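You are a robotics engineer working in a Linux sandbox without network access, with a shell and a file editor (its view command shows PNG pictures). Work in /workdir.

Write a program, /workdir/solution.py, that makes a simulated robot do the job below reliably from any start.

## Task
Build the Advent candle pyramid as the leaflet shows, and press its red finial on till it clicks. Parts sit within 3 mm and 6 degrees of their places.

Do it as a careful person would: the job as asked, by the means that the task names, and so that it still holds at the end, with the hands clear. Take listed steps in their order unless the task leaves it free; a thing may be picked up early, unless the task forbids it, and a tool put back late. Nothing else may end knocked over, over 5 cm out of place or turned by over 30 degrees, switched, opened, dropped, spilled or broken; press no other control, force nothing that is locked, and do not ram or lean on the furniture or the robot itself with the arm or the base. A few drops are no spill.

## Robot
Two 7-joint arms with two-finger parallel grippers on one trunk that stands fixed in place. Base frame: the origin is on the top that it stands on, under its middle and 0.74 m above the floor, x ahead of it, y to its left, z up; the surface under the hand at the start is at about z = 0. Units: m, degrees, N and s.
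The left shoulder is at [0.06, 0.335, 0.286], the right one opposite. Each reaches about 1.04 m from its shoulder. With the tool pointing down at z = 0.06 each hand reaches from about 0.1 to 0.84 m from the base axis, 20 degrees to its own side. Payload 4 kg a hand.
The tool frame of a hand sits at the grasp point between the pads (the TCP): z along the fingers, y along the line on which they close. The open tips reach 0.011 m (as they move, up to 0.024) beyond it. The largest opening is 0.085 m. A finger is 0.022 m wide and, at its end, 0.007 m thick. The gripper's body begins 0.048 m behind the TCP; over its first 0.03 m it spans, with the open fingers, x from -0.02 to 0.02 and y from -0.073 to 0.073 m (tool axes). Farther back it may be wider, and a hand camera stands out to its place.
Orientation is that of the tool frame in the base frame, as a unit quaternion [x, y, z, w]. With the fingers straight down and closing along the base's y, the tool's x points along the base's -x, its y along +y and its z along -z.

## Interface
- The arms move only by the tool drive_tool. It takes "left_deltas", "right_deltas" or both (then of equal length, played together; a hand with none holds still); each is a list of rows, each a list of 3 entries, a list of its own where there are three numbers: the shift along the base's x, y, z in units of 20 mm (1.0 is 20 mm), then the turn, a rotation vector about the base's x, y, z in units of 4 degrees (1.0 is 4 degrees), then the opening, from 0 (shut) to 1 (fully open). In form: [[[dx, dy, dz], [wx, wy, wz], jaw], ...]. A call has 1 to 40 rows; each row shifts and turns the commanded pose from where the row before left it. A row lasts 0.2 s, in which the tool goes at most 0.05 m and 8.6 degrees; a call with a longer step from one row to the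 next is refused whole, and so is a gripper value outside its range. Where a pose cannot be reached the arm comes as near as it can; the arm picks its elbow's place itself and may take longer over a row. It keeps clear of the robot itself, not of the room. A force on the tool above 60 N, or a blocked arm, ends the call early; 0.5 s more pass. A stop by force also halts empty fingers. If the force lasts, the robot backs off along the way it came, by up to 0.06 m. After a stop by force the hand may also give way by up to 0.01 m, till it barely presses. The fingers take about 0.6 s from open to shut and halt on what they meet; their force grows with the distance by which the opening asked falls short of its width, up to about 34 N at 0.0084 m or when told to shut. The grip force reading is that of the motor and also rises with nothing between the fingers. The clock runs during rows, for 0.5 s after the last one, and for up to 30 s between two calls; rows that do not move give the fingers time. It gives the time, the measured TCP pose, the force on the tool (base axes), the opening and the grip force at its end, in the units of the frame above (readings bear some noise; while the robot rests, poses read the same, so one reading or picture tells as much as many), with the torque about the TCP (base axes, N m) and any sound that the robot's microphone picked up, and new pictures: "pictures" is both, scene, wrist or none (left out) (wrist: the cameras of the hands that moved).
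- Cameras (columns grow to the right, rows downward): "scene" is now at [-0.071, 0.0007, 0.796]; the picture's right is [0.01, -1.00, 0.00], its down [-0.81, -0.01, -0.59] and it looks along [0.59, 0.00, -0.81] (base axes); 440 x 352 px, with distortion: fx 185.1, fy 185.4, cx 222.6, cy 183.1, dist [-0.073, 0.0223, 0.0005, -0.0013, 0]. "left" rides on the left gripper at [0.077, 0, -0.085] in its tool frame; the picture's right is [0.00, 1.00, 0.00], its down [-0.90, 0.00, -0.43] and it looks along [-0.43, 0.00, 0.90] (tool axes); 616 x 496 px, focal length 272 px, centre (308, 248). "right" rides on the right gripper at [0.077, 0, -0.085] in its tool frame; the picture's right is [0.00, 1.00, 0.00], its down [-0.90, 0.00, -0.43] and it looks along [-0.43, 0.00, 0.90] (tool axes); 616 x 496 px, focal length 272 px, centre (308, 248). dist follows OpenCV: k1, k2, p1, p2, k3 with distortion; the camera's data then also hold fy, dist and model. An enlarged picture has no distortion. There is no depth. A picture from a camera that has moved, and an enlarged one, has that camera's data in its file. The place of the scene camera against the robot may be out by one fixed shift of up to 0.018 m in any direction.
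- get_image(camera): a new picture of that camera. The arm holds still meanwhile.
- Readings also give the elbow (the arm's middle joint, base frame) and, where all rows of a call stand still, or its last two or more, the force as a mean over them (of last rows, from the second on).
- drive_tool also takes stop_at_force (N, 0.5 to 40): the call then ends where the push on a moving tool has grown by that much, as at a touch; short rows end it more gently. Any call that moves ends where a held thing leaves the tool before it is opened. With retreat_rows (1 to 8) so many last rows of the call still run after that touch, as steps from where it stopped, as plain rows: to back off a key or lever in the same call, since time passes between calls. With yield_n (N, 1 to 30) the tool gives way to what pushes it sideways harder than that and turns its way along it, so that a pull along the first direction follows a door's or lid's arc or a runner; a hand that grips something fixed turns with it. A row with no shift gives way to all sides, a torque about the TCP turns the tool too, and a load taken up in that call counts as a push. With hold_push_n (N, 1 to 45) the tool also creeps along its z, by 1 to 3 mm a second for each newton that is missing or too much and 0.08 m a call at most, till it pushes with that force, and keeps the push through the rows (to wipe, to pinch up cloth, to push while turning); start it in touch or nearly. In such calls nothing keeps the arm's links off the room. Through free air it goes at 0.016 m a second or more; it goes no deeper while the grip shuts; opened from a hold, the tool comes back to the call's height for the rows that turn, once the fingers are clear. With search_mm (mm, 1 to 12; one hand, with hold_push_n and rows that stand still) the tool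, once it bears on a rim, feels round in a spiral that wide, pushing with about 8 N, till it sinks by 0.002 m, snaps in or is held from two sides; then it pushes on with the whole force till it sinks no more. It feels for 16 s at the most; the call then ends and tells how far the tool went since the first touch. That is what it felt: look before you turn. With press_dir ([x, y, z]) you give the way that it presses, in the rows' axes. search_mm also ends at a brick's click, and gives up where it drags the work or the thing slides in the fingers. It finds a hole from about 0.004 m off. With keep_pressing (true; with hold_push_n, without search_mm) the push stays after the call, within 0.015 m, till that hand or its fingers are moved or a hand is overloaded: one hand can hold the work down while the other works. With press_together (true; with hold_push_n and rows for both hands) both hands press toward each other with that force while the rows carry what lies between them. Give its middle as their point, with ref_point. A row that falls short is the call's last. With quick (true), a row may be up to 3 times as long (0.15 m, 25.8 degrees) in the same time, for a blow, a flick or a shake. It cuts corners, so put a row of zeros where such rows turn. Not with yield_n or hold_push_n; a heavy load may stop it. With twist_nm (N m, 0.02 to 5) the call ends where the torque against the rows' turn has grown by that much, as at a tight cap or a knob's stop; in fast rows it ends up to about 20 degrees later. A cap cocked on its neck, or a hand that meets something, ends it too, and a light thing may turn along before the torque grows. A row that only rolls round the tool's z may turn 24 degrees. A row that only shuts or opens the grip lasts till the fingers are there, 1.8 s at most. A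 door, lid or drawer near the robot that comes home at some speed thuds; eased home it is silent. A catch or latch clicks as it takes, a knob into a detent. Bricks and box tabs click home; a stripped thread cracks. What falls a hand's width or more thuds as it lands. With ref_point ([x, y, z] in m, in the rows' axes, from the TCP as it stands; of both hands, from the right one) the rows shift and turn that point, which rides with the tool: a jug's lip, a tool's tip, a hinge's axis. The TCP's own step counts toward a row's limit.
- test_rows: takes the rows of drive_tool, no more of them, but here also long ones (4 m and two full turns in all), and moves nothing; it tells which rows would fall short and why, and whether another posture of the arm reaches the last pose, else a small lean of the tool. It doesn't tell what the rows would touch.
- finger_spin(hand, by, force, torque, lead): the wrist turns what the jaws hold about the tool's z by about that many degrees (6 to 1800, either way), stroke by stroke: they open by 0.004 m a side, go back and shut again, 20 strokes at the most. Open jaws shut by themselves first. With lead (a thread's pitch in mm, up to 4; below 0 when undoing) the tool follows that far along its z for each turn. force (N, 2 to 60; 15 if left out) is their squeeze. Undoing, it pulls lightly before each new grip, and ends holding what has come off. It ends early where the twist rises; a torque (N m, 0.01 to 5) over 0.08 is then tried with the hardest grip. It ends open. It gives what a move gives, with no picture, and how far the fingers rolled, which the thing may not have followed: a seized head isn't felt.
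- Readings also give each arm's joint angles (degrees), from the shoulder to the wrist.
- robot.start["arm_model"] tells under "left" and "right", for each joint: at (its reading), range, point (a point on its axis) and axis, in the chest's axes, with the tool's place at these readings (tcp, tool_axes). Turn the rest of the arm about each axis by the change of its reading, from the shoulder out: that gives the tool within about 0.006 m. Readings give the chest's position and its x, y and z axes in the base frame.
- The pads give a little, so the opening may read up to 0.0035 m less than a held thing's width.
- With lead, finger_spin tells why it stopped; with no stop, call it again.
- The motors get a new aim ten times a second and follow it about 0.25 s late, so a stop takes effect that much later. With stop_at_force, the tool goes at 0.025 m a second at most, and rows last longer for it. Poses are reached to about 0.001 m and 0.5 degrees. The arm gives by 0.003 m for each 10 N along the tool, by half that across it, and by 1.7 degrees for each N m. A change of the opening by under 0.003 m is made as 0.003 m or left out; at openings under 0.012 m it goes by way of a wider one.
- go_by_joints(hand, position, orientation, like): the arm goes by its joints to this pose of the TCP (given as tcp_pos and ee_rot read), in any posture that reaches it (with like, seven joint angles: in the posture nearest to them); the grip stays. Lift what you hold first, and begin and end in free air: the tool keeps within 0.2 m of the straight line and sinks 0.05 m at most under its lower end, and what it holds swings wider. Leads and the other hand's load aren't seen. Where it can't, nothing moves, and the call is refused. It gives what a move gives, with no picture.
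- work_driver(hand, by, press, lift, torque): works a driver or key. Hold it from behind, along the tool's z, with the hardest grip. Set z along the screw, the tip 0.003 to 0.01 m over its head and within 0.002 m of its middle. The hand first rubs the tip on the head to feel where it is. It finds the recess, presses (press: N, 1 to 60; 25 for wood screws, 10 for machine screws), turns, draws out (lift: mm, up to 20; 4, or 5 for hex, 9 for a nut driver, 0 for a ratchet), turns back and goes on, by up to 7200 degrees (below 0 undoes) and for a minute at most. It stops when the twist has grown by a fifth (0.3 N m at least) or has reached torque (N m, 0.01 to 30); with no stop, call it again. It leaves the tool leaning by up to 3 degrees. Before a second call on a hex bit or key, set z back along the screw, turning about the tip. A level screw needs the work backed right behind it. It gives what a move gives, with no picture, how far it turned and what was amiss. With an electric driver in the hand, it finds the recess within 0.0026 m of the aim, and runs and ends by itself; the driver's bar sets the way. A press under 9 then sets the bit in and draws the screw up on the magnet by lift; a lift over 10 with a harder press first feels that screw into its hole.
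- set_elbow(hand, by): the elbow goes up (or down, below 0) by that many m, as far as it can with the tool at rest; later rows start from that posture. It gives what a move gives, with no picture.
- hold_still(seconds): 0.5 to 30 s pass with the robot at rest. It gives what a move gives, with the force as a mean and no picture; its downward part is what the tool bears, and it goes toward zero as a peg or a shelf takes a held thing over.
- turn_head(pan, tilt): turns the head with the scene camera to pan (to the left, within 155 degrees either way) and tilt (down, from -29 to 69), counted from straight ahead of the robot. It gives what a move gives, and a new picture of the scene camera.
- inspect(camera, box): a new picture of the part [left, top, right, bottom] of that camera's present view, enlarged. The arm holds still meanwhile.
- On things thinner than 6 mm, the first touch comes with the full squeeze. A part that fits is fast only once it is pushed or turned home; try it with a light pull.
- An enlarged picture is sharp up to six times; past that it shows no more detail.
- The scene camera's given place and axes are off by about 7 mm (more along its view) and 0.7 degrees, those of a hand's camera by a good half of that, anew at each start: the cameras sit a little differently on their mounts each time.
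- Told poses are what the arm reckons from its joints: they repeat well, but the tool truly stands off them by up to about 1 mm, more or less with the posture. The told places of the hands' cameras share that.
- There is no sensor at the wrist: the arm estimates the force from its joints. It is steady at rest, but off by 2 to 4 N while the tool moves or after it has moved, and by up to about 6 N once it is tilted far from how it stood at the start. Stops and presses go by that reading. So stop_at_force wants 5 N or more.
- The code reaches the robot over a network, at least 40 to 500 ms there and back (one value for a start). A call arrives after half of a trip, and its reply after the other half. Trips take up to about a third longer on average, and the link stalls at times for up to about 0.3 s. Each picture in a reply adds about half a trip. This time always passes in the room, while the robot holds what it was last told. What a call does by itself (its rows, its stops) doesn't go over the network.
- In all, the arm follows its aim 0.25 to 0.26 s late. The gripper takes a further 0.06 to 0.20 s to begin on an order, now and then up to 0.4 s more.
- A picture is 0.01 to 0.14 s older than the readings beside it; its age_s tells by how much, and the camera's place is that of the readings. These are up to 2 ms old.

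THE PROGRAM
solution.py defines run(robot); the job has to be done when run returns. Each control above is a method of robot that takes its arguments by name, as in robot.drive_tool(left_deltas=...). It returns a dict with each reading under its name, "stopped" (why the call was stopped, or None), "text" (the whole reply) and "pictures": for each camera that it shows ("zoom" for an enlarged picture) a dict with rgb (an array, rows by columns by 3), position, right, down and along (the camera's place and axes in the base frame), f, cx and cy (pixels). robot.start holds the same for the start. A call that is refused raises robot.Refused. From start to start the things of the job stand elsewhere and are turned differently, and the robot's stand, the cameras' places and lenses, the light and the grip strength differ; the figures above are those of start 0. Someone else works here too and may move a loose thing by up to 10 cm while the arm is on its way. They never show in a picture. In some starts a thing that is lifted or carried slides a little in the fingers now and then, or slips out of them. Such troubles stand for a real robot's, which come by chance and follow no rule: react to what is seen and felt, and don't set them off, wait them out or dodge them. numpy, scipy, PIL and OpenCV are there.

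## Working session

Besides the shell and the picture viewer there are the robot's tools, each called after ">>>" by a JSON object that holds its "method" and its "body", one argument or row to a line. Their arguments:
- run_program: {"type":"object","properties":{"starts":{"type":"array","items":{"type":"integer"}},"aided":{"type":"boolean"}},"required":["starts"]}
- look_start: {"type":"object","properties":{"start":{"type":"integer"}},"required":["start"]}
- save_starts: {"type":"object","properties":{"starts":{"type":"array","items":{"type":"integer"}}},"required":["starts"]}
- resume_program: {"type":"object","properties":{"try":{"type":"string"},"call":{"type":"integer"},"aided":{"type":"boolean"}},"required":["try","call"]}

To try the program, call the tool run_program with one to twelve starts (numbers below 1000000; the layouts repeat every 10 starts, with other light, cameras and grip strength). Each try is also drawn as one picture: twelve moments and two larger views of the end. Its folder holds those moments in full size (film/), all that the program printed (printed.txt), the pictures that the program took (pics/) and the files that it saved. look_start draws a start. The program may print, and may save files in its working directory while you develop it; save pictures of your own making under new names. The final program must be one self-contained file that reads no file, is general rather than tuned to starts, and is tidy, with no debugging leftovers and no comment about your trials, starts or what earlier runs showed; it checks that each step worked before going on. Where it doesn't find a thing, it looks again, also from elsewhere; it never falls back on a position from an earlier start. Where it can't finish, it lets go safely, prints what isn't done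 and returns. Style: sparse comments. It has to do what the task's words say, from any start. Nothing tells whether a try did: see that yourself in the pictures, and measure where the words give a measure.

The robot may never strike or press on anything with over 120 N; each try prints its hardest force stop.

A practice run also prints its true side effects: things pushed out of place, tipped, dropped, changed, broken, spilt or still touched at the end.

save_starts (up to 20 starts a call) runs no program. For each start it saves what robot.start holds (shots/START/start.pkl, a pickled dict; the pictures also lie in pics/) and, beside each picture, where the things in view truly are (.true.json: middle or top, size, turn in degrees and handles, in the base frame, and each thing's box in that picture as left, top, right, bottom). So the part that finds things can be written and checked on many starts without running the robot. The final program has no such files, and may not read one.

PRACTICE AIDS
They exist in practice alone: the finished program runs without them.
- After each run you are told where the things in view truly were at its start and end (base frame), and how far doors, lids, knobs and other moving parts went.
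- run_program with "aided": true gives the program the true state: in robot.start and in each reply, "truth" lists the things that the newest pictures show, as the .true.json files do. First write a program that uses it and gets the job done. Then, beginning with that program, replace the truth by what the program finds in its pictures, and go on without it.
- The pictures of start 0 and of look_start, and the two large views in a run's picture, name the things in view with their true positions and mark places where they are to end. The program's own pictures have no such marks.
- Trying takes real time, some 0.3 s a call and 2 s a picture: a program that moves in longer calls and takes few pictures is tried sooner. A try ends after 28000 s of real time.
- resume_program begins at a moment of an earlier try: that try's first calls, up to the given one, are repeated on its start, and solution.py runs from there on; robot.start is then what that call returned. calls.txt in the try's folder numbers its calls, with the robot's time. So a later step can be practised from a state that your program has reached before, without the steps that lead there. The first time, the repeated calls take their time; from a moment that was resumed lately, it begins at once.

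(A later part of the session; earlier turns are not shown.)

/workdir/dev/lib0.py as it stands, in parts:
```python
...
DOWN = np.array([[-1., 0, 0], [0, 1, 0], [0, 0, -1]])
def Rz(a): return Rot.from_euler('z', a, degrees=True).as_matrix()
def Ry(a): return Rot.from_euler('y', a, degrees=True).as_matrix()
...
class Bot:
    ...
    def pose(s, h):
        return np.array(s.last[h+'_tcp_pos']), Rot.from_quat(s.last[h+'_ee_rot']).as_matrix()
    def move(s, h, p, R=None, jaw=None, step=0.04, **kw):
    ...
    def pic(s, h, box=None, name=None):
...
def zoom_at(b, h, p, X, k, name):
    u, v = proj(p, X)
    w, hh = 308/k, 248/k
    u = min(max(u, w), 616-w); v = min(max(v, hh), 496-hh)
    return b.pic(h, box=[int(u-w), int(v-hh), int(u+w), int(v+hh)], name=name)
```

```bash
cd /workdir; cat dev/lib0.py - > solution.py <<'EOF'

np.set_printoptions(precision=2, suppress=True, linewidth=170)
def run(robot):
    b = Bot(robot); h = 'right'
    b.move('left', [0.42, 0.32, 0.3])
    p, R = b.pose(h)
    st = {'p': p, 'R': R}
    def go(rows, tag, **kw):
        out = []
        for d, w in rows:
            st['p'] = st['p'] + np.array(d)/1000; st['R'] = Rot.from_rotvec(w, degrees=True).as_matrix() @ st['R']
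            out.append([[x/20 for x in d], [x/4 for x in w], 1])
        b.last = robot.drive_tool(right_deltas=out, **kw)
        p1, R1 = b.pose(h)
        print(tag, (p1-st['p'])*1000, Rot.from_matrix(R1@st['R'].T).as_rotvec(degrees=True), b.last['time'], b.last['right_contact_force'], b.last['stopped'] or '')
    Z = ([0,0,0],[0,0,0])
    for tgt in ([0.54,-0.03,0.15],[0.45,-0.3,0.25]):
        d = (np.array(tgt)-st['p'])*1000
        if tgt[1] < -0.2: go([([0,0,40],[0,0,0])]*3, 'up'); d = (np.array(tgt)-st['p'])*1000
        go([((d/8).tolist(), [0,0,0])]*8, 'far')
        go([Z], 'zero'); go([Z]*3, 'zero3')
        for i in range(4): go([([0,0,-1.5],[0,0,0])], 'z-1.5')
        for i in range(4): go([([0,0,-3],[0,0,0])], 'z-3')
        for i in range(3): go([([0,0,-1],[0,0,0])]*5, '5x z-1')
        for i in range(4): go([([0,0,0],[0,0,0.8*(-1)**i])], 'yaw')
        for i in range(4): go([([0,0,10],[0,0,0]),Z,Z], 'z+10,0,0')
        for i in range(4): go([([0,0,-10],[0,0,0]),Z,([0,0,0],[0,0,1.2*(-1)**i])], 'z-10,0,yaw')
        for i in range(3): go([([0,0,10],[0,0,0])], 'z+10 stop', stop_at_force=8)
        for i in range(3): go([([0,0,-2],[0,0,0])]*3, '3x z-2 stop', stop_at_force=8)
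EOF
```

```text
(no output)
```

>>> {"method": "run_program", "body": {
  "starts": [0],
  "aided": true
}}

```text
start 0: the program ran to its end; ended at 101 s after 66 calls; force stops 0; side effects: none; picture: runs/009_start0/film.png
truly, at the start (base frame, m): pyramid base middle [0.544, -0.033, 0.01], turned 76.0 degrees; pyramid turntable middle [0.45, -0.333, 0.026], turned 89.0 degrees; carol singer middle [0.594, -0.389, 0.037], turned 89.0 degrees; carol singer middle [0.595, -0.337, 0.037], turned 89.0 degrees; carol singer middle [0.597, -0.285, 0.037], turned 89.0 degrees; turned pillar middle [0.359, -0.383, 0.076], turned 89.0 degrees; brass candle holder middle [0.539, -0.388, 0.02], turned 89.0 degrees; turned pillar middle [0.36, -0.331, 0.076], turned 89.0 degrees; brass candle holder middle [0.54, -0.336, 0.02], turned 89.0 degrees; turned pillar middle [0.362, -0.279, 0.076], turned 89.0 degrees; brass candle holder middle [0.542, -0.284, 0.02], turned 89.0 degrees; turned pillar middle [0.363, -0.227, 0.076], turned 89.0 degrees; brass candle holder middle [0.543, -0.232, 0.02], turned 89.0 degrees; pyramid shaft middle [0.453, -0.229, 0.085], turned 89.0 degrees; red pyramid candle middle [0.35, 0.21, 0.038], turned 90.0 degrees; red pyramid candle middle [0.405, 0.21, 0.038], turned 90.0 degrees
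truly, at the end (base frame, m): pyramid base middle [0.544, -0.033, 0.01], turned 76.0 degrees; pyramid turntable middle [0.45, -0.333, 0.026], turned 89.0 degrees; carol singer middle [0.594, -0.389, 0.037], turned 89.0 degrees; carol singer middle [0.595, -0.337, 0.037], turned 89.0 degrees; carol singer middle [0.597, -0.285, 0.037], turned 89.0 degrees; turned pillar middle [0.359, -0.383, 0.076], turned 89.0 degrees; brass candle holder middle [0.539, -0.388, 0.02], turned 89.0 degrees; turned pillar middle [0.36, -0.331, 0.076], turned 89.0 degrees; brass candle holder middle [0.54, -0.336, 0.02], turned 89.0 degrees; turned pillar middle [0.362, -0.279, 0.076], turned 89.0 degrees; brass candle holder middle [0.542, -0.284, 0.02], turned 89.0 degrees; turned pillar middle [0.363, -0.227, 0.076], turned 89.0 degrees; brass candle holder middle [0.543, -0.232, 0.02], turned 89.0 degrees; pyramid shaft middle [0.453, -0.229, 0.085], turned 89.0 degrees; red pyramid candle middle [0.35, 0.21, 0.038], turned 90.0 degrees; red pyramid candle middle [0.405, 0.21, 0.038], turned 90.0 degrees
  0.1  0. ] [-0.11  0.23  0.11] 44.5 [0.6, 0.4, 1.4] 
z+10 stop [-0.1  0.3  0.5] [0.   0.23 0.  ] 45.9 [0.4, -0.2, 0.8] 
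3x z-2 stop [-0.1  0.1  0.1] [-0.11  0.23  0.11] 47.5 [-0.2, 0.5, 1.9] 
3x z-2 stop [0.1 0.1 0.1] [-0.11  0.23  0.11] 49.1 [0.9, 0.3, 1.6] 
3x z-2 stop [0.4 0.7 0.2] [-0.11  0.23  0.11] 50.7 [0.3, -0.4, 1.4] 
up [-0.3 -0.1  0.4] [0.   0.11 0.11] 52.4 [0.1, 1.0, 1.7] 
far [1.2 1.7 0. ] [-0.11  0.23  0.11] 55.8 [-1.1, -0.7, 0.4] 
zero [0.8 1.3 0.1] [-0.11  0.23  0.11] 57.7 [-1.1, -0.8, 0.6] 
zero3 [0.8 1.3 0.1] [-0.11  0.23  0.11] 59.3 [-1.0, -0.7, 0.5] 
z-1.5 [0.8 1.1 0.5] [-0.11  0.23  0.11] 60.4 [-0.8, -0.8, 0.5] 
z-1.5 [-0.1  1.4  0.2] [-0.11  0.23  0.11] 61.6 [-0.4, -0.5, 0.0] 
z-1.5 [ 0.   0.9 -0.1] [-0.11  0.23  0.11] 62.8 [0.1, -0.1, 0.2] 
z-1.5 [0.1 1.  0.2] [-0.11  0.23  0.11] 64.0 [0.1, -0.5, 1.4] 
z-3 [ 0.1  1.1 -0.3] [-0.11  0.23  0.11] 65.1 [1.0, -0.9, 1.5] 
z-3 [ 0.   1.1 -0.2] [-0.11  0.23  0.11] 66.2 [1.0, -1.1, 2.3] 
z-3 [ 0.2  1.2 -0.1] [-0.11  0.23  0.11] 67.4 [0.9, -0.8, 1.0] 
z-3 [0.3 1.2 0. ] [-0.11  0.23  0.11] 68.5 [1.2, 0.1, 2.0] 
5x z-1 [ 0.   1.2 -0.1] [-0.11  0.23  0.11] 70.5 [0.4, -1.2, 2.1] 
5x z-1 [0.1 0.8 0.4] [-0.11  0.23  0.11] 72.5 [0.7, -0.8, 2.3] 
5x z-1 [0.6 0.7 0.6] [-0.11  0.23  0.11] 74.4 [1.0, -0.9, 1.5] 
yaw [ 0.5  0.7 -0.3] [-0.12  0.23 -0.23] 75.7 [0.9, -0.9, 1.8] 
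yaw [ 0.5  0.7 -0.3] [-0.11  0.23  0.  ] 76.9 [1.1, -0.6, 2.1] 
yaw [ 0.5  0.7 -0.1] [-0.12  0.11 -0.23] 78.0 [1.0, -0.8, 1.8] 
yaw [0.6 0.6 0.7] [-0.11  0.11  0.  ] 79.1 [0.9, -1.1, 1.1] 
z+10,0,0 [0.  0.9 0.6] [-0.11  0.11  0.11] 80.8 [0.2, -0.8, 0.8] 
z+10,0,0 [0.1 1.  0.3] [-0.11  0.11  0.11] 82.3 [1.0, -0.7, -0.4] 
z+10,0,0 [-0.2  0.9  0.1] [-0.11  0.23  0.11] 83.8 [1.8, 0.5, -0.4] 
z+10,0,0 [0.5 1.2 0.1] [-0.11  0.11  0.11] 85.3 [0.7, -1.1, 1.1] 
z-10,0,yaw [0.8 0.9 0.3] [-0.12  0.23 -0.05] 86.9 [0.8, -1.0, 1.5] 
z-10,0,yaw [0.1 0.9 0. ] [-0.11  0.34  0.11] 88.4 [0.4, -0.2, 1.6] 
z-10,0,yaw [ 0.5  0.9 -0.1] [-0.11 -0.23 -0.05] 90.0 [1.7, 0.0, 2.0] 
z-10,0,yaw [0.4 0.9 0.3] [-0.11  0.34  0.11] 91.5 [0.9, -0.5, 2.2] 
z+10 stop [0.9 1.1 0.5] [-0.11  0.23  0.11] 92.9 [1.3, -0.2, -0.1] 
z+10 stop [0.4 0.8 0.2] [-0.23  0.23  0.11] 94.3 [1.0, -0.5, 0.2] 
z+10 stop [0.2 0.7 0.5] [-0.11  0.34  0.11] 95.7 [0.7, 0.5, -0.3] 
3x z-2 stop [ 0.3  0.8 -0.3] [-0.11  0.34  0.23] 97.3 [-0.3, -0.1, 0.6] 
3x z-2 stop [ 0.4  0.5 -0.3] [-0.11  0.34  0.11] 98.8 [0.0, -0.2, 0.5] 
3x z-2 stop [-0.2  1.3  0.1] [-0.11  0.34  0.11] 100.4 [0.8, -0.1, 2.0]
```

```bash
cd /workdir; cat runs/009_start0/printed.txt | cut -c1-200 | head -40
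```

```text
move left [0.42 0.32 0.3 ] err [-0.1 -0.4  0.2] [ 0.    0.   -0.11] None [-26.9, 10.6, -33.8, 98.1, 6.2, 73.2, 171.8] F [-0.3, -0.5, 1.8]
far [ 0.2 -0.5  1.3] [ 0.    0.   -0.11] 5.6 [1.6, 0.2, 1.9] 
zero [ 0.2  0.4 -0.2] [ 0.    0.11 -0.11] 7.5 [0.9, 0.2, 1.9] 
zero3 [ 0.2  0.3 -0. ] [ 0.    0.11 -0.11] 9.0 [0.9, 0.4, 2.0] 
z-1.5 [0.3 0.4 0.3] [ 0.    0.11 -0.11] 10.2 [1.3, 0.0, 1.1] 
z-1.5 [0.3 0.6 0.8] [ 0.    0.11 -0.11] 11.4 [0.7, 0.0, 1.2] 
z-1.5 [0.1 0.4 0.2] [ 0.    0.11 -0.11] 12.5 [0.8, 0.4, 1.4] 
z-1.5 [0.2 0.8 0.7] [ 0.    0.11 -0.11] 13.7 [0.8, 0.1, 1.4] 
z-3 [0.  0.8 0.1] [0.   0.11 0.  ] 14.9 [0.7, -1.3, 1.2] 
z-3 [0.5 0.7 0. ] [0.   0.11 0.  ] 16.1 [0.5, -0.9, 1.3] 
z-3 [-0.3 -0.1  0.3] [ 0.    0.11 -0.11] 17.3 [0.7, -0.7, 1.2] 
z-3 [0.  0.4 0. ] [ 0.    0.11 -0.11] 18.4 [1.0, 0.2, 1.5] 
5x z-1 [0.1 0.8 0.2] [ 0.    0.11 -0.11] 20.4 [0.7, 0.2, 1.0] 
5x z-1 [0.  0.8 0.7] [ 0.    0.11 -0.11] 22.4 [1.2, -0.7, 1.2] 
5x z-1 [ 0.2  0.7 -0.2] [ 0.    0.11 -0.11] 24.4 [1.9, -0.7, 2.0] 
yaw [0.5 0.7 0.3] [-0. -0.  0.] 25.5 [1.4, -0.8, 1.4] 
yaw [0.2 0.8 0. ] [ 0.    0.11 -0.11] 26.7 [1.6, -0.6, 2.1] 
yaw [0.4 0.8 0.2] [-0. -0.  0.] 27.9 [1.0, -0.6, 1.6] 
yaw [ 0.2  0.9 -0.1] [0.   0.11 0.  ] 29.1 [0.8, -0.9, 1.5] 
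z+10,0,0 [0.1 0.6 0.4] [0.   0.11 0.  ] 30.6 [0.0, -1.3, 0.2] 
z+10,0,0 [-0.5  0.6  0.3] [0.   0.11 0.  ] 32.2 [1.1, 0.1, 0.9] 
z+10,0,0 [-0.5  0.3  0.4] [0.   0.11 0.  ] 33.8 [1.1, -0.8, 1.1] 
z+10,0,0 [-0.1  0.3  0.7] [0.   0.11 0.  ] 35.5 [0.7, -0.6, 0.5] 
z-10,0,yaw [0.2 0.5 0.3] [-0.    0.11 -0.17] 37.0 [0.8, -0.7, 1.8] 
z-10,0,yaw [-0.2  0.   0.4] [0.   0.11 0.  ] 38.5 [0.5, -0.5, 0.8] 
z-10,0,yaw [0.1 0.6 0. ] [-0.    0.23 -0.17] 40.1 [1.3, -0.6, 1.9] 
z-10,0,yaw [-0.2  0.1  0.6] [-0.11  0.23  0.  ] 41.7 [0.1, -0.6, 1.8] 
z+10 stop [0.  0.4 0.9] [0.   0.23 0.11] 43.0 [1.0, -0.6, 1.4] 
z+10 stop [-0.3  0.1  0. ] [-0.11  0.23  0.11] 44.5 [0.6, 0.4, 1.4] 
z+10 stop [-0.1  0.3  0.5] [0.   0.23 0.  ] 45.9 [0.4, -0.2, 0.8] 
3x z-2 stop [-0.1  0.1  0.1] [-0.11  0.23  0.11] 47.5 [-0.2, 0.5, 1.9] 
3x z-2 stop [0.1 0.1 0.1] [-0.11  0.23  0.11] 49.1 [0.9, 0.3, 1.6] 
3x z-2 stop [0.4 0.7 0.2] [-0.11  0.23  0.11] 50.7 [0.3, -0.4, 1.4] 
up [-0.3 -0.1  0.4] [0.   0.11 0.11] 52.4 [0.1, 1.0, 1.7] 
far [1.2 1.7 0. ] [-0.11  0.23  0.11] 55.8 [-1.1, -0.7, 0.4] 
zero [0.8 1.3 0.1] [-0.11  0.23  0.11] 57.7 [-1.1, -0.8, 0.6] 
zero3 [0.8 1.3 0.1] [-0.11  0.23  0.11] 59.3 [-1.0, -0.7, 0.5] 
z-1.5 [0.8 1.1 0.5] [-0.11  0.23  0.11] 60.4 [-0.8, -0.8, 0.5] 
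z-1.5 [-0.1  1.4  0.2] [-0.11  0.23  0.11] 61.6 [-0.4, -0.5, 0.0] 
z-1.5 [ 0.   0.9 -0.1] [-0.11  0.23  0.11] 62.8 [0.1, -0.1, 0.2] 
```

```bash
cd /workdir; cat dev/lib0.py - > solution.py <<'EOF'

def run(robot):
    b = Bot(robot)
    B = np.array([t for t in robot.start['truth'] if t['name'] == 'pyramid base'][0]['centre']); B[2] = 0.02
    for h, o, sg in (('right', 'left', -1), ('left', 'right', 1)):
        b.move(o, [0.42, -sg*0.35, 0.3], Rz(-sg*45) @ DOWN)
        b.move(h, [0.5, sg*0.1, 0.3], DOWN)
        i = 0
        for yaw, dz, off, tilt in [(0,.15,0,0),(45,.15,0,0),(90,.15,0,0),(135,.15,0,0),(180,.15,0,0),(225,.15,0,0),(180,.09,.05,0),(90,.09,.05,0),(0,.09,.05,0),(0,.22,0,0),(0,.12,.08,15),(90,.12,0,-15),(180,.12,.08,20),(90,.25,0,0)]:
            R = Rz(sg*yaw) @ Ry(tilt) @ DOWN
            b.move(h, B + [0,0,dz] + Rz(sg*yaw) @ [off+0.02,0,0]*(1 if i > 5 else 0), R)
            robot.hold_still(seconds=0.5)
            p = b.pic(h, name=f'c_{h}_{i:02d}')
            if i in (0, 6):
                zoom_at(b, h, p, B, 6, f'z6_{h}_{i:02d}'); zoom_at(b, h, p, B, 2, f'z2_{h}_{i:02d}')
            i += 1
EOF
```

```text
(no output)
```

>>> {"method": "run_program", "body": {
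  "starts": [0,3],
  "aided": true
}}

```text
start 0: the program ran to its end; ended at 149 s after 96 calls; force stops 0; side effects: none; picture: runs/010_start0/film.png
truly, at the start (base frame, m): pyramid base middle [0.544, -0.033, 0.01], turned 76.0 degrees; pyramid turntable middle [0.45, -0.333, 0.026], turned 89.0 degrees; carol singer middle [0.594, -0.389, 0.037], turned 89.0 degrees; carol singer middle [0.595, -0.337, 0.037], turned 89.0 degrees; carol singer middle [0.597, -0.285, 0.037], turned 89.0 degrees; turned pillar middle [0.359, -0.383, 0.076], turned 89.0 degrees; brass candle holder middle [0.539, -0.388, 0.02], turned 89.0 degrees; turned pillar middle [0.36, -0.331, 0.076], turned 89.0 degrees; brass candle holder middle [0.54, -0.336, 0.02], turned 89.0 degrees; turned pillar middle [0.362, -0.279, 0.076], turned 89.0 degrees; brass candle holder middle [0.542, -0.284, 0.02], turned 89.0 degrees; turned pillar middle [0.363, -0.227, 0.076], turned 89.0 degrees; brass candle holder middle [0.543, -0.232, 0.02], turned 89.0 degrees; pyramid shaft middle [0.453, -0.229, 0.085], turned 89.0 degrees; red pyramid candle middle [0.35, 0.21, 0.038], turned 90.0 degrees; red pyramid candle middle [0.405, 0.21, 0.038], turned 90.0 degrees
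truly, at the end (base frame, m): pyramid base middle [0.544, -0.033, 0.01], turned 76.0 degrees; pyramid turntable middle [0.45, -0.333, 0.026], turned 89.0 degrees; carol singer middle [0.594, -0.389, 0.037], turned 89.0 degrees; carol singer middle [0.595, -0.337, 0.037], turned 89.0 degrees; carol singer middle [0.597, -0.285, 0.037], turned 89.0 degrees; turned pillar middle [0.359, -0.383, 0.076], turned 89.0 degrees; brass candle holder middle [0.539, -0.388, 0.02], turned 89.0 degrees; turned pillar middle [0.36, -0.331, 0.076], turned 89.0 degrees; brass candle holder middle [0.54, -0.336, 0.02], turned 89.0 degrees; turned pillar middle [0.362, -0.279, 0.076], turned 89.0 degrees; brass candle holder middle [0.542, -0.284, 0.02], turned 89.0 degrees; turned pillar middle [0.363, -0.227, 0.076], turned 89.0 degrees; brass candle holder middle [0.543, -0.232, 0.02], turned 89.0 degrees; pyramid shaft middle [0.453, -0.229, 0.085], turned 89.0 degrees; red pyramid candle middle [0.35, 0.21, 0.038], turned 90.0 degrees; red pyramid candle middle [0.405, 0.21, 0.038], turned 90.0 degrees
err [-0.2 -0.3 -0.8] [ 0.32 -0.04  0.17] None [44.3, 27.2, -3.1, 110.0, 30.3, 32.2, -71.1] F [1.0, -0.9, 0.9]
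move right [ 0.544 -0.053  0.27 ] err [ 0.5  0.7 -1.4] [ 0.24 -0.24  0.49] None [11.6, 41.0, -39.1, 62.0, 24.6, 84.2, 44.9] F [1.9, -0.5, 1.3]
move right [ 0.42 -0.35  0.3 ] err [-0.1 -0.2  0.5] [ 0.08 -0.41 -0.39] None [-50.6, 15.8, -59.7, 97.8, 14.1, 74.2, 122.6] F [1.1, -0.7, 2.3]
move left [0.5 0.1 0.3] err [0.  1.2 1. ] [ 0.23 -0.23  0.  ] None [6.7, 30.6, -36.5, 72.5, 18.0, 82.4, 138.4] F [-0.8, -0.1, 1.7]
move left [ 0.544 -0.033  0.17 ] err [ 0.1  0.  -0.7] [-0.11  0.23  0.  ] None [23.0, 50.6, -31.9, 60.2, 24.7, 75.4, 128.7] F [-1.1, -0.3, 0.6]
move left [ 0.544 -0.033  0.17 ] err [ 0.3 -0.7 -0.7] [-0.26  0.02  0.03] None [27.0, 48.7, -22.1, 60.6, 16.9, 73.5, 88.1] F [-1.0, 0.4, 1.1]
move left [ 0.544 -0.033  0.17 ] err [ 0.2 -0.1  0.7] [0.08 0.24 0.16] None [31.4, 47.5, -11.9, 60.3, 9.1, 73.2, 47.7] F [-1.6, 0.4, 0.7]
move left [ 0.544 -0.033  0.17 ] err [ 0.1  0.3 -0.5] [ 0.15  0.06 -0.28] None [36.0, 46.7, -1.8, 60.9, 1.6, 72.5, 7.6] F [-0.5, -1.6, 0.8]
move left [ 0.544 -0.033  0.17 ] err [-0.1 -0.2 -0.6] [0.   0.   0.46] None [40.6, 46.5, 8.4, 61.5, -6.3, 72.4, -33.3] F [-1.8, -0.9, 1.1]
move left [ 0.544 -0.033  0.17 ] err [ 0.2 -1.   0.6] [ 0.3  -0.12 -0.44] None [45.3, 47.1, 18.4, 61.3, -13.7, 73.6, -73.2] F [-0.5, 0.3, 1.7]
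move left [ 0.474 -0.033  0.11 ] err [-0.3  0.9  0.7] [0.23 0.34 0.  ] None [45.7, 43.2, 8.3, 80.2, -6.8, 57.4, -35.9] F [0.4, 0.2, 1.1]
move left [0.544 0.037 0.11 ] err [ 0.3  1.  -0.5] [-0.08  0.24  0.  ] None [22.5, 46.4, -15.6, 75.9, 12.8, 59.6, 50.0] F [0.4, 0.4, 1.0]
move left [ 0.614 -0.033  0.11 ] err [-0.4 -0.1 -1.4] [0.   0.23 0.11] None [22.4, 62.9, -34.0, 45.6, 30.4, 78.2, 133.4] F [-1.4, 0.0, 1.9]
move left [ 0.564 -0.033  0.24 ] err [-0.5 -0.3  0.5] [-0.23 -0.11 -0.23] None [23.3, 50.9, -36.1, 46.6, 27.1, 88.5, 131.6] F [-0.2, 1.3, 2.0]
move left [ 0.644 -0.033  0.14 ] err [-27.2   1.1  33.1] [ 0.01 -5.24  0.11] None [29.4, 73.3, -32.6, 5.6, 26.3, 110.0, 145.8] F [-0.9, 0.1, 2.9]
move left [ 0.544 -0.013  0.14 ] err [-0.5 -0.9 -0.7] [-0.13  0.06  0.17] None [36.4, 55.3, -12.3, 52.1, 20.8, 84.6, 41.4] F [-1.2, -0.5, 2.3]
move left [ 0.444 -0.033  0.14 ] err [0.7 0.1 1.2] [ 0.04  0.19 -0.23] None [62.6, 32.5, 15.4, 100.0, 11.8, 36.2, -59.1] F [0.3, 0.6, 1.1]
move left [ 0.544 -0.013  0.27 ] err [-0.2  1.5 -0.1] [-0.24 -0.24 -0.16] None [27.5, 42.6, -18.2, 52.5, 12.3, 86.3, 48.3] F [-1.0, 0.3, 1.3]

start 3: the program ran to its end; ended at 103 s after 96 calls; force stops 0; side effects: none; picture: runs/010_start3/film.png
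truly, at the start (base frame, m): pyramid base middle [0.519, -0.049, 0.01], turned 93.0 degrees; pyramid turntable middle [0.461, -0.346, 0.026], turned 86.0 degrees; carol singer middle [0.603, -0.407, 0.037], turned 86.0 degrees; carol singer middle [0.606, -0.355, 0.037], turned 86.0 degrees; carol singer middle [0.609, -0.303, 0.037], turned 86.0 degrees; turned pillar middle [0.368, -0.392, 0.076], turned 86.0 degrees; brass candle holder middle [0.548, -0.403, 0.02], turned 86.0 degrees; turned pillar middle [0.372, -0.34, 0.076], turned 86.0 degrees; brass candle holder middle [0.551, -0.351, 0.02], turned 86.0 degrees; turned pillar middle [0.375, -0.288, 0.076], turned 86.0 degrees; brass candle holder middle [0.554, -0.299, 0.02], turned 86.0 degrees; turned pillar middle [0.378, -0.236, 0.076], turned 86.0 degrees; brass candle holder middle [0.558, -0.248, 0.02], turned 86.0 degrees; pyramid shaft middle [0.468, -0.242, 0.085], turned 86.0 degrees; red pyramid candle middle [0.35, 0.2, 0.038], turned 91.0 degrees; red pyramid candle middle [0.405, 0.201, 0.038], turned 91.0 degrees
truly, at the end (base frame, m): pyramid base middle [0.519, -0.049, 0.01], turned 93.0 degrees; pyramid turntable middle [0.461, -0.346, 0.026], turned 86.0 degrees; carol singer middle [0.603, -0.407, 0.037], turned 86.0 degrees; carol singer middle [0.606, -0.355, 0.037], turned 86.0 degrees; carol singer middle [0.609, -0.303, 0.037], turned 86.0 degrees; turned pillar middle [0.368, -0.392, 0.076], turned 86.0 degrees; brass candle holder middle [0.548, -0.403, 0.02], turned 86.0 degrees; turned pillar middle [0.372, -0.34, 0.076], turned 86.0 degrees; brass candle holder middle [0.551, -0.351, 0.02], turned 86.0 degrees; turned pillar middle [0.375, -0.288, 0.076], turned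 86.0 degrees; brass candle holder middle [0.554, -0.299, 0.02], turned 86.0 degrees; turned pillar middle [0.378, -0.236, 0.076], turned 86.0 degrees; brass candle holder middle [0.558, -0.248, 0.02], turned 86.0 degrees; pyramid shaft middle [0.468, -0.242, 0.085], turned 86.0 degrees; red pyramid candle middle [0.35, 0.2, 0.038], turned 91.0 degrees; red pyramid candle middle [0.405, 0.201, 0.038], turned 91.0 degrees
0.2  0.9] [ 0.15 -0.15  0.49] None [55.0, 24.1, 9.9, 115.5, 22.0, 28.1, -64.3] F [-1.6, 0.3, -0.5]
move right [ 0.519 -0.069  0.27 ] err [ 0.3 -0.8 -0.8] [ 0.   -0.32 -0.  ] None [14.6, 34.2, -27.6, 70.1, 15.6, 79.0, 49.1] F [0.0, 0.8, 0.2]
move right [ 0.42 -0.35  0.3 ] err [-0.6  0.8 -0.4] [ 0.    0.   -0.18] None [-42.7, 13.0, -48.4, 97.9, 10.1, 73.6, 127.1] F [0.3, 0.4, -1.7]
move left [0.5 0.1 0.3] err [0.5 1.4 0. ] [ 0.23 -0.11  0.11] None [6.0, 31.0, -37.8, 72.4, 18.8, 82.7, 137.7] F [-1.0, -0.2, -1.5]
move left [ 0.519 -0.049  0.17 ] err [0.3 0.  0.2] [ 0.11 -0.34  0.11] None [24.8, 49.2, -33.1, 63.4, 25.8, 74.0, 124.5] F [-0.7, -0.1, -0.3]
move left [ 0.519 -0.049  0.17 ] err [-0.6 -0.7 -0.7] [-0.3   0.12 -0.23] None [28.7, 47.4, -23.4, 63.5, 17.6, 72.2, 84.8] F [-0.9, 0.1, -2.2]
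move left [ 0.519 -0.049  0.17 ] err [ 0.8 -0.1  1. ] [ 0.08 -0.24  0.32] None [33.5, 46.0, -12.7, 63.5, 9.9, 71.4, 44.1] F [0.1, -0.6, -0.9]
move left [ 0.519 -0.049  0.17 ] err [-0.3 -0.6 -0.8] [ 0.19  0.17 -0.03] None [38.3, 45.5, -2.5, 63.6, 2.0, 71.2, 4.3] F [0.1, -0.5, -0.7]
move left [ 0.519 -0.049  0.17 ] err [-1.  -0.1 -0.5] [ 0.11 -0.34 -0.46] None [43.4, 44.9, 7.9, 64.7, -5.6, 70.6, -35.6] F [0.0, -2.4, -1.1]
move left [ 0.519 -0.049  0.17 ] err [1.2 0.5 0.5] [-0.42 -0.18  0.39] None [47.8, 45.4, 18.1, 64.8, -13.8, 71.4, -75.9] F [0.5, 0.0, 0.5]
move left [ 0.449 -0.049  0.11 ] err [-0.4  0.2 -0.1] [ 0.23 -0.   -0.11] None [48.6, 42.4, 7.7, 82.1, -6.1, 56.1, -39.4] F [0.1, 0.8, -0.7]
move left [0.519 0.021 0.11 ] err [ 0.5 -0.4  0. ] [-0.16  0.    0.  ] None [24.8, 45.0, -16.4, 79.0, 13.6, 57.9, 46.1] F [-1.0, -1.4, -1.0]
move left [ 0.589 -0.049  0.11 ] err [ 0.2 -0.2  0.3] [-0.11 -0.11 -0.23] None [23.2, 61.0, -35.5, 50.6, 31.7, 75.8, 129.4] F [0.2, 0.3, 1.5]
move left [ 0.539 -0.049  0.24 ] err [ 0.2 -0.1 -1.5] [-0.11  0.   -0.11] None [24.5, 49.8, -37.7, 50.2, 27.9, 87.1, 127.5] F [0.4, -0.7, -1.4]
move left [ 0.619 -0.049  0.14 ] err [-18.5  -0.2  22.9] [ 0.14 -3.41  0.21] None [31.7, 75.6, -34.6, 2.2, 27.6, 112.3, 144.7] F [0.1, -2.0, -1.6]
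move left [ 0.519 -0.029  0.14 ] err [0.1 0.4 0. ] [-0.37  0.    0.  ] None [37.9, 53.9, -14.0, 55.1, 21.3, 83.6, 38.1] F [0.7, 0.7, -0.4]
move left [ 0.419 -0.049  0.14 ] err [1.2 0.6 0.8] [-0.13  0.3   0.09] None [65.6, 32.2, 14.6, 100.5, 13.4, 37.1, -64.0] F [-0.6, 1.4, -1.0]
move left [ 0.519 -0.029  0.27 ] err [-0.8 -0.7 -0.1] [-0.08  0.08 -0.32] None [29.6, 41.4, -19.2, 54.9, 12.5, 85.5, 45.0] F [0.2, 0.5, -0.7]
```

```bash
cd /workdir; cat > dev/ba.py <<'EOF'
import pickle,sys,glob,numpy as np,cv2
from scipy.spatial.transform import Rotation as Rot
from scipy.optimize import least_squares
from scipy.ndimage import map_coordinates
np.set_printoptions(precision=3,suppress=True,linewidth=170)
def Tof(p):
    R=np.stack([p['right'],p['down'],p['along']],1); u,_,v=np.linalg.svd(R); T=np.eye(4);T[:3,:3]=u@v;T[:3,3]=p['position'];return T
def se3(x):
    T=np.eye(4);T[:3,:3]=Rot.from_rotvec(x[3:6]).as_matrix();T[:3,3]=x[:3];return T
def proj(p,T,X,fs=1):
    d=(X-T[:3,3])@T[:3,:3]; return np.stack([p['cx']+fs*p['f']*d[...,0]/d[...,2],p['cy']+fs*p['f']*d[...,1]/d[...,2]],-1)
def holes(x,y,yaw,r1=.0685,r2=.0805,z=.02):
    o=[[x,y,z]]
    for k in range(8):
        r=r1 if k%2==0 else r2; a=yaw+k*np.pi/4; o.append([x+r*np.cos(a),y+r*np.sin(a),z])
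    return np.array(o)
def ortho(p,T,c,half,k):
    s=(np.arange(-half*k,half*k+1))/k/1000
    X=c+np.stack(np.broadcast_arrays(s[:,None],s[None,:],0*s[:,None]),-1)
    uv=proj(p,T,X)-0.5
    return cv2.remap(p['rgb'],uv[...,0].astype('f4'),uv[...,1].astype('f4'),cv2.INTER_CUBIC).astype('f4'),s
def measure(p,X,r):
    T=Tof(p); im,s=ortho(p,T,X,14,8)
    g=cv2.GaussianBlur(im[...,0],(0,0),r*8*.5)-cv2.GaussianBlur(im[...,0],(0,0),r*8*1.2)
    i,j=np.unravel_index(g.argmin(),g.shape); c=np.array([i,j],float)
    a=np.linspace(0,2*np.pi,48,endpoint=False); n=np.stack([np.cos(a),np.sin(a)],1)
    rr=np.arange((r-1.8)*8,(r+1.4)*8,.5)
    for it in range(3):
        P=c+n[:,None]*rr[None,:,None]
        v=map_coordinates(cv2.GaussianBlur(im[...,0],(0,0),1.5),[P[...,0],P[...,1]],order=1)
        d=np.gradient(v,axis=1); k=d.argmax(1); e=c+n*rr[k][:,None]
        sol=least_squares(lambda x:np.linalg.norm(e-x[:2],axis=1)-x[2],[*c,r*8],loss='cauchy',f_scale=1.)
        c=sol.x[:2]
    ok=np.mean(abs(sol.fun)<2)>0.8 and abs(sol.x[2]/8-r)<.7 and d.max(1).mean()>1
    W=X+np.array([*(c/8-14)/1000,0])
    return proj(p,T,W),ok,sol.x[2]/8
d=sys.argv[1]; B=[float(a) for a in sys.argv[2:5]]; B[2]=np.radians(B[2])
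for h in ('right','left'):
    ps=[pickle.load(open(f,'rb')) for f in sorted(glob.glob(f'{d}/c_{h}_*.pkl'))]
    H=holes(*B); obs=[]; rad=[]
    for i,p in enumerate(ps):
        for j,X in enumerate(H):
            uv,ok,r=measure(p,X,3.1 if j==0 else 4.2)
            if ok and 10<uv[0]<606 and 10<uv[1]<486: obs.append((i,j,uv)); rad.append((j,r))
    rad=np.array(rad); print(h,len(obs),'radii',[np.median(rad[rad[:,0]==j,1]).round(2) for j in range(3)])
    Ts=[Tof(p) for p in ps]
    def res(x,sel,free):
        H=holes(*x[6:9],*( x[9:11] if free else (.0685,.0805)))
        M=se3(x[:6]); fs=1+x[11] if free==2 else 1
        return np.array([(proj(ps[i],Ts[i]@M,H[j],fs)-uv)/ps[i]['f']*np.linalg.norm(H[j]-Ts[i][:3,3])*1000 for i,j,uv in obs if i in sel]).ravel()
    allv=range(len(ps))
    for sel,free in ((allv,2),(allv,1),([0,2,4],1),([0,2,4,9],1),([0,2,4,6,8,13],1),([6,7,8,9],1)):
        s=least_squares(res,[0]*6+B+[.0685,.0805,0],args=(sel,free),loss='soft_l1',f_scale=.2,x_scale=1e-3)
        x=s.x; print(list(sel) if sel!=allv else 'all','t',x[:3]*1000,'w',np.degrees(x[3:6]),'base',x[6:8]*1000,np.degrees(x[8]).round(2),'R',x[9:11]*1000,'fs %.4f'%x[11],'rms %.3f all %.3f'%(np.sqrt(np.mean(s.fun**2)),np.sqrt(np.mean(res(x,allv,free)**2))))
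        if sel==allv and free==1: x1=x
    print('per view mean res',np.array([res(x1,[i],1).reshape(-1,2).mean(0) for i in allv]).round(2).tolist())
    M=se3(x1[:6]); 
    for i in (0,6):
        o=[]
        for nm in (f'c_{h}_{i:02d}',f'z2_{h}_{i:02d}',f'z6_{h}_{i:02d}'):
            p=pickle.load(open(f'{d}/{nm}.pkl','rb')); uv,ok,r=measure(p,H[0],3.1)
            o.append([(uv[0]-p['cx'])/p['f']*272.5,(uv[1]-p['cy'])/p['f']*272.5,r])
        print('zoom consistency',np.array(o).round(2).tolist())
EOF
python3 dev/ba.py runs/010_start0 .544 -.033 76; python3 dev/ba.py runs/010_start3 .519 -.049 93
```

```text
right 93 radii [np.float64(3.22), np.float64(4.17), np.float64(4.04)]
all t [ 0.64  -0.456  2.23 ] w [-0.429 -0.312 -0.329] base [544.426 -33.134] 75.83 R [68.22  80.369] fs -0.0038 rms 0.155 all 0.155
all t [ 0.634 -0.39   1.772] w [-0.394 -0.31  -0.325] base [544.426 -33.131] 75.83 R [68.139 80.288] fs 0.0000 rms 0.160 all 0.160
[0, 2, 4] t [-5.407 -5.309 36.162] w [-0.643  1.948 -5.115] base [544.401 -33.085] 81.12 R [58.488 68.857] fs 0.0000 rms 0.082 all 8.044
[0, 2, 4, 9] t [ 0.769 -0.7    1.08 ] w [-0.509 -0.332 -0.463] base [544.389 -33.156] 75.94 R [68.295 80.415] fs 0.0000 rms 0.099 all 0.218
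[0, 2, 4, 6, 8, 13] t [ 0.536 -0.628  1.889] w [-0.454 -0.29  -0.354] base [544.42  -33.141] 75.84 R [68.097 80.253] fs 0.0000 rms 0.105 all 0.177
[6, 7, 8, 9] t [ 0.702 -0.941  2.167] w [-0.51  -0.333 -0.372] base [544.446 -33.108] 75.86 R [67.995 80.134] fs 0.0000 rms 0.066 all 0.195
per view mean res [[-0.07, 0.06], [-0.02, -0.09], [0.06, 0.11], [0.12, -0.14], [-0.14, 0.07], [0.01, 0.12], [-0.08, 0.02], [-0.1, 0.07], [-0.08, -0.04], [-0.18, 0.21], [0.32, -0.18], [-0.01, 0.16], [0.05, -0.16], [-0.0, -0.03]]
zoom consistency [[1.31, -36.39, 2.96], [1.32, -36.29, 3.33], [1.34, -36.28, 3.48]]
zoom consistency [[0.76, -118.94, 3.26], [0.8, -118.92, 3.45], [0.75, -118.89, 3.55]]
left 104 radii [np.float64(3.17), np.float64(4.12), np.float64(3.96)]
all t [ 2.728  1.137 -0.071] w [ 0.177 -0.27   0.235] base [543.117 -32.844] 75.97 R [67.962 80.041] fs 0.0000 rms 0.135 all 0.135
all t [ 2.728  1.137 -0.07 ] w [ 0.177 -0.27   0.235] base [543.117 -32.844] 75.97 R [67.962 80.041] fs 0.0000 rms 0.135 all 0.135
[0, 2, 4] t [45.839 14.846  8.179] w [  0.207 -15.392  32.037] base [542.958 -32.602] 40.77 R [67.521 79.508] fs 0.0000 rms 0.059 all 19.165
[0, 2, 4, 9] t [2.428 0.958 0.504] w [ 0.149 -0.184  0.095] base [543.067 -32.841] 76.14 R [67.807 79.846] fs 0.0000 rms 0.117 all 0.204
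[0, 2, 4, 6, 8, 13] t [ 2.873  1.326 -0.441] w [ 0.204 -0.308  0.226] base [543.15  -32.805] 75.97 R [68.082 80.207] fs 0.0000 rms 0.120 all 0.153
[6, 7, 8, 9] t [ 2.378  0.868 -0.335] w [ 0.074 -0.283  0.516] base [543.188 -32.804] 75.7 R [68.008 80.127] fs 0.0000 rms 0.079 all 0.208
per view mean res [[-0.13, 0.07], [-0.04, -0.1], [0.09, 0.21], [0.03, -0.03], [0.01, -0.11], [0.09, -0.0], [0.09, 0.06], [0.01, -0.04], [-0.07, -0.2], [-0.05, 0.21], [0.17, -0.07], [-0.04, 0.18], [-0.13, 0.08], [-0.1, -0.12]]
zoom consistency [[-2.23, -35.22, 3.13], [-2.24, -35.15, 3.32], [-2.24, -35.08, 3.47]]
zoom consistency [[-1.25, -118.37, 3.28], [-1.19, -118.31, 3.41], [-1.22, -118.31, 3.49]]
right 94 radii [np.float64(3.32), np.float64(4.3), np.float64(4.2)]
all t [ 3.076 -3.116  9.01 ] w [ 0.166  0.212 -0.29 ] base [517.739 -49.72 ] 93.35 R [67.802 79.888] fs -0.0012 rms 0.178 all 0.178
all t [ 3.079 -3.086  8.864] w [ 0.179  0.21  -0.287] base [517.74  -49.715] 93.34 R [67.778 79.865] fs 0.0000 rms 0.178 all 0.178
[0, 2, 4] t [  5.543   0.021 -17.406] w [ 0.139 -0.332  0.46 ] base [517.735 -49.922] 92.48 R [75.372 88.714] fs 0.0000 rms 0.061 all 3.946
[0, 2, 4, 9] t [ 4.325 -2.853  8.474] w [ 0.204 -0.127  0.066] base [517.762 -49.842] 92.92 R [67.909 79.968] fs 0.0000 rms 0.096 all 0.398
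[0, 2, 4, 6, 8, 13] t [ 3.246 -2.833  8.36 ] w [ 0.229  0.167 -0.241] base [517.739 -49.757] 93.3 R [67.966 80.051] fs 0.0000 rms 0.116 all 0.212
[6, 7, 8, 9] t [ 3.524 -3.151  8.889] w [ 0.197  0.279 -0.71 ] base [517.704 -49.62 ] 93.78 R [67.748 79.863] fs 0.0000 rms 0.077 all 0.355
per view mean res [[0.15, -0.08], [-0.11, 0.04], [0.05, -0.02], [0.22, 0.4], [-0.22, 0.09], [-0.1, -0.15], [0.16, -0.18], [0.21, 0.1], [0.03, -0.11], [0.14, -0.08], [-0.07, 0.1], [-0.23, -0.11], [-0.14, 0.08], [0.04, -0.27]]
zoom consistency [[-5.74, -33.18, 3.18], [-5.59, -33.15, 3.46], [-5.58, -33.15, 3.61]]
zoom consistency [[-3.9, -116.61, 3.43], [-3.97, -116.65, 3.61], [-3.93, -116.68, 3.69]]
left 111 radii [np.float64(3.25), np.float64(4.27), np.float64(4.1)]
all t [0.58  3.303 6.3  ] w [-0.07  -0.41  -0.221] base [518.68  -49.516] 93.35 R [67.959 80.057] fs -0.0007 rms 0.133 all 0.133
all t [0.578 3.326 6.198] w [-0.062 -0.409 -0.222] base [518.68  -49.516] 93.35 R [67.949 80.044] fs 0.0000 rms 0.133 all 0.133
[0, 2, 4] t [ 53.246  27.202 -32.467] w [  0.188 -16.966  34.482] base [518.43  -48.539] 54.89 R [81.248 95.728] fs 0.0000 rms 0.068 all 18.526
[0, 2, 4, 9] t [0.888 3.434 5.503] w [-0.041 -0.497 -0.167] base [518.603 -49.549] 93.26 R [68.139 80.248] fs 0.0000 rms 0.112 all 0.208
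[0, 2, 4, 6, 8, 13] t [0.125 3.134 6.303] w [-0.089 -0.329 -0.129] base [518.666 -49.531] 93.29 R [67.883 79.986] fs 0.0000 rms 0.113 all 0.152
[6, 7, 8, 9] t [0.826 3.375 5.978] w [-0.061 -0.386 -0.471] base [518.791 -49.49 ] 93.59 R [68.026 80.105] fs 0.0000 rms 0.095 all 0.199
per view mean res [[-0.05, -0.12], [-0.0, 0.14], [-0.15, 0.11], [-0.03, 0.0], [0.02, -0.22], [0.19, 0.03], [-0.08, 0.04], [0.24, -0.09], [-0.13, -0.12], [-0.04, -0.15], [-0.08, 0.09], [0.1, 0.14], [-0.03, -0.02], [0.19, 0.04]]
zoom consistency [[1.47, -41.7, 3.24], [1.47, -41.72, 3.44], [1.51, -41.72, 3.56]]
zoom consistency [[2.19, -127.37, 3.37], [2.3, -127.35, 3.5], [2.26, -127.33, 3.58]]
```

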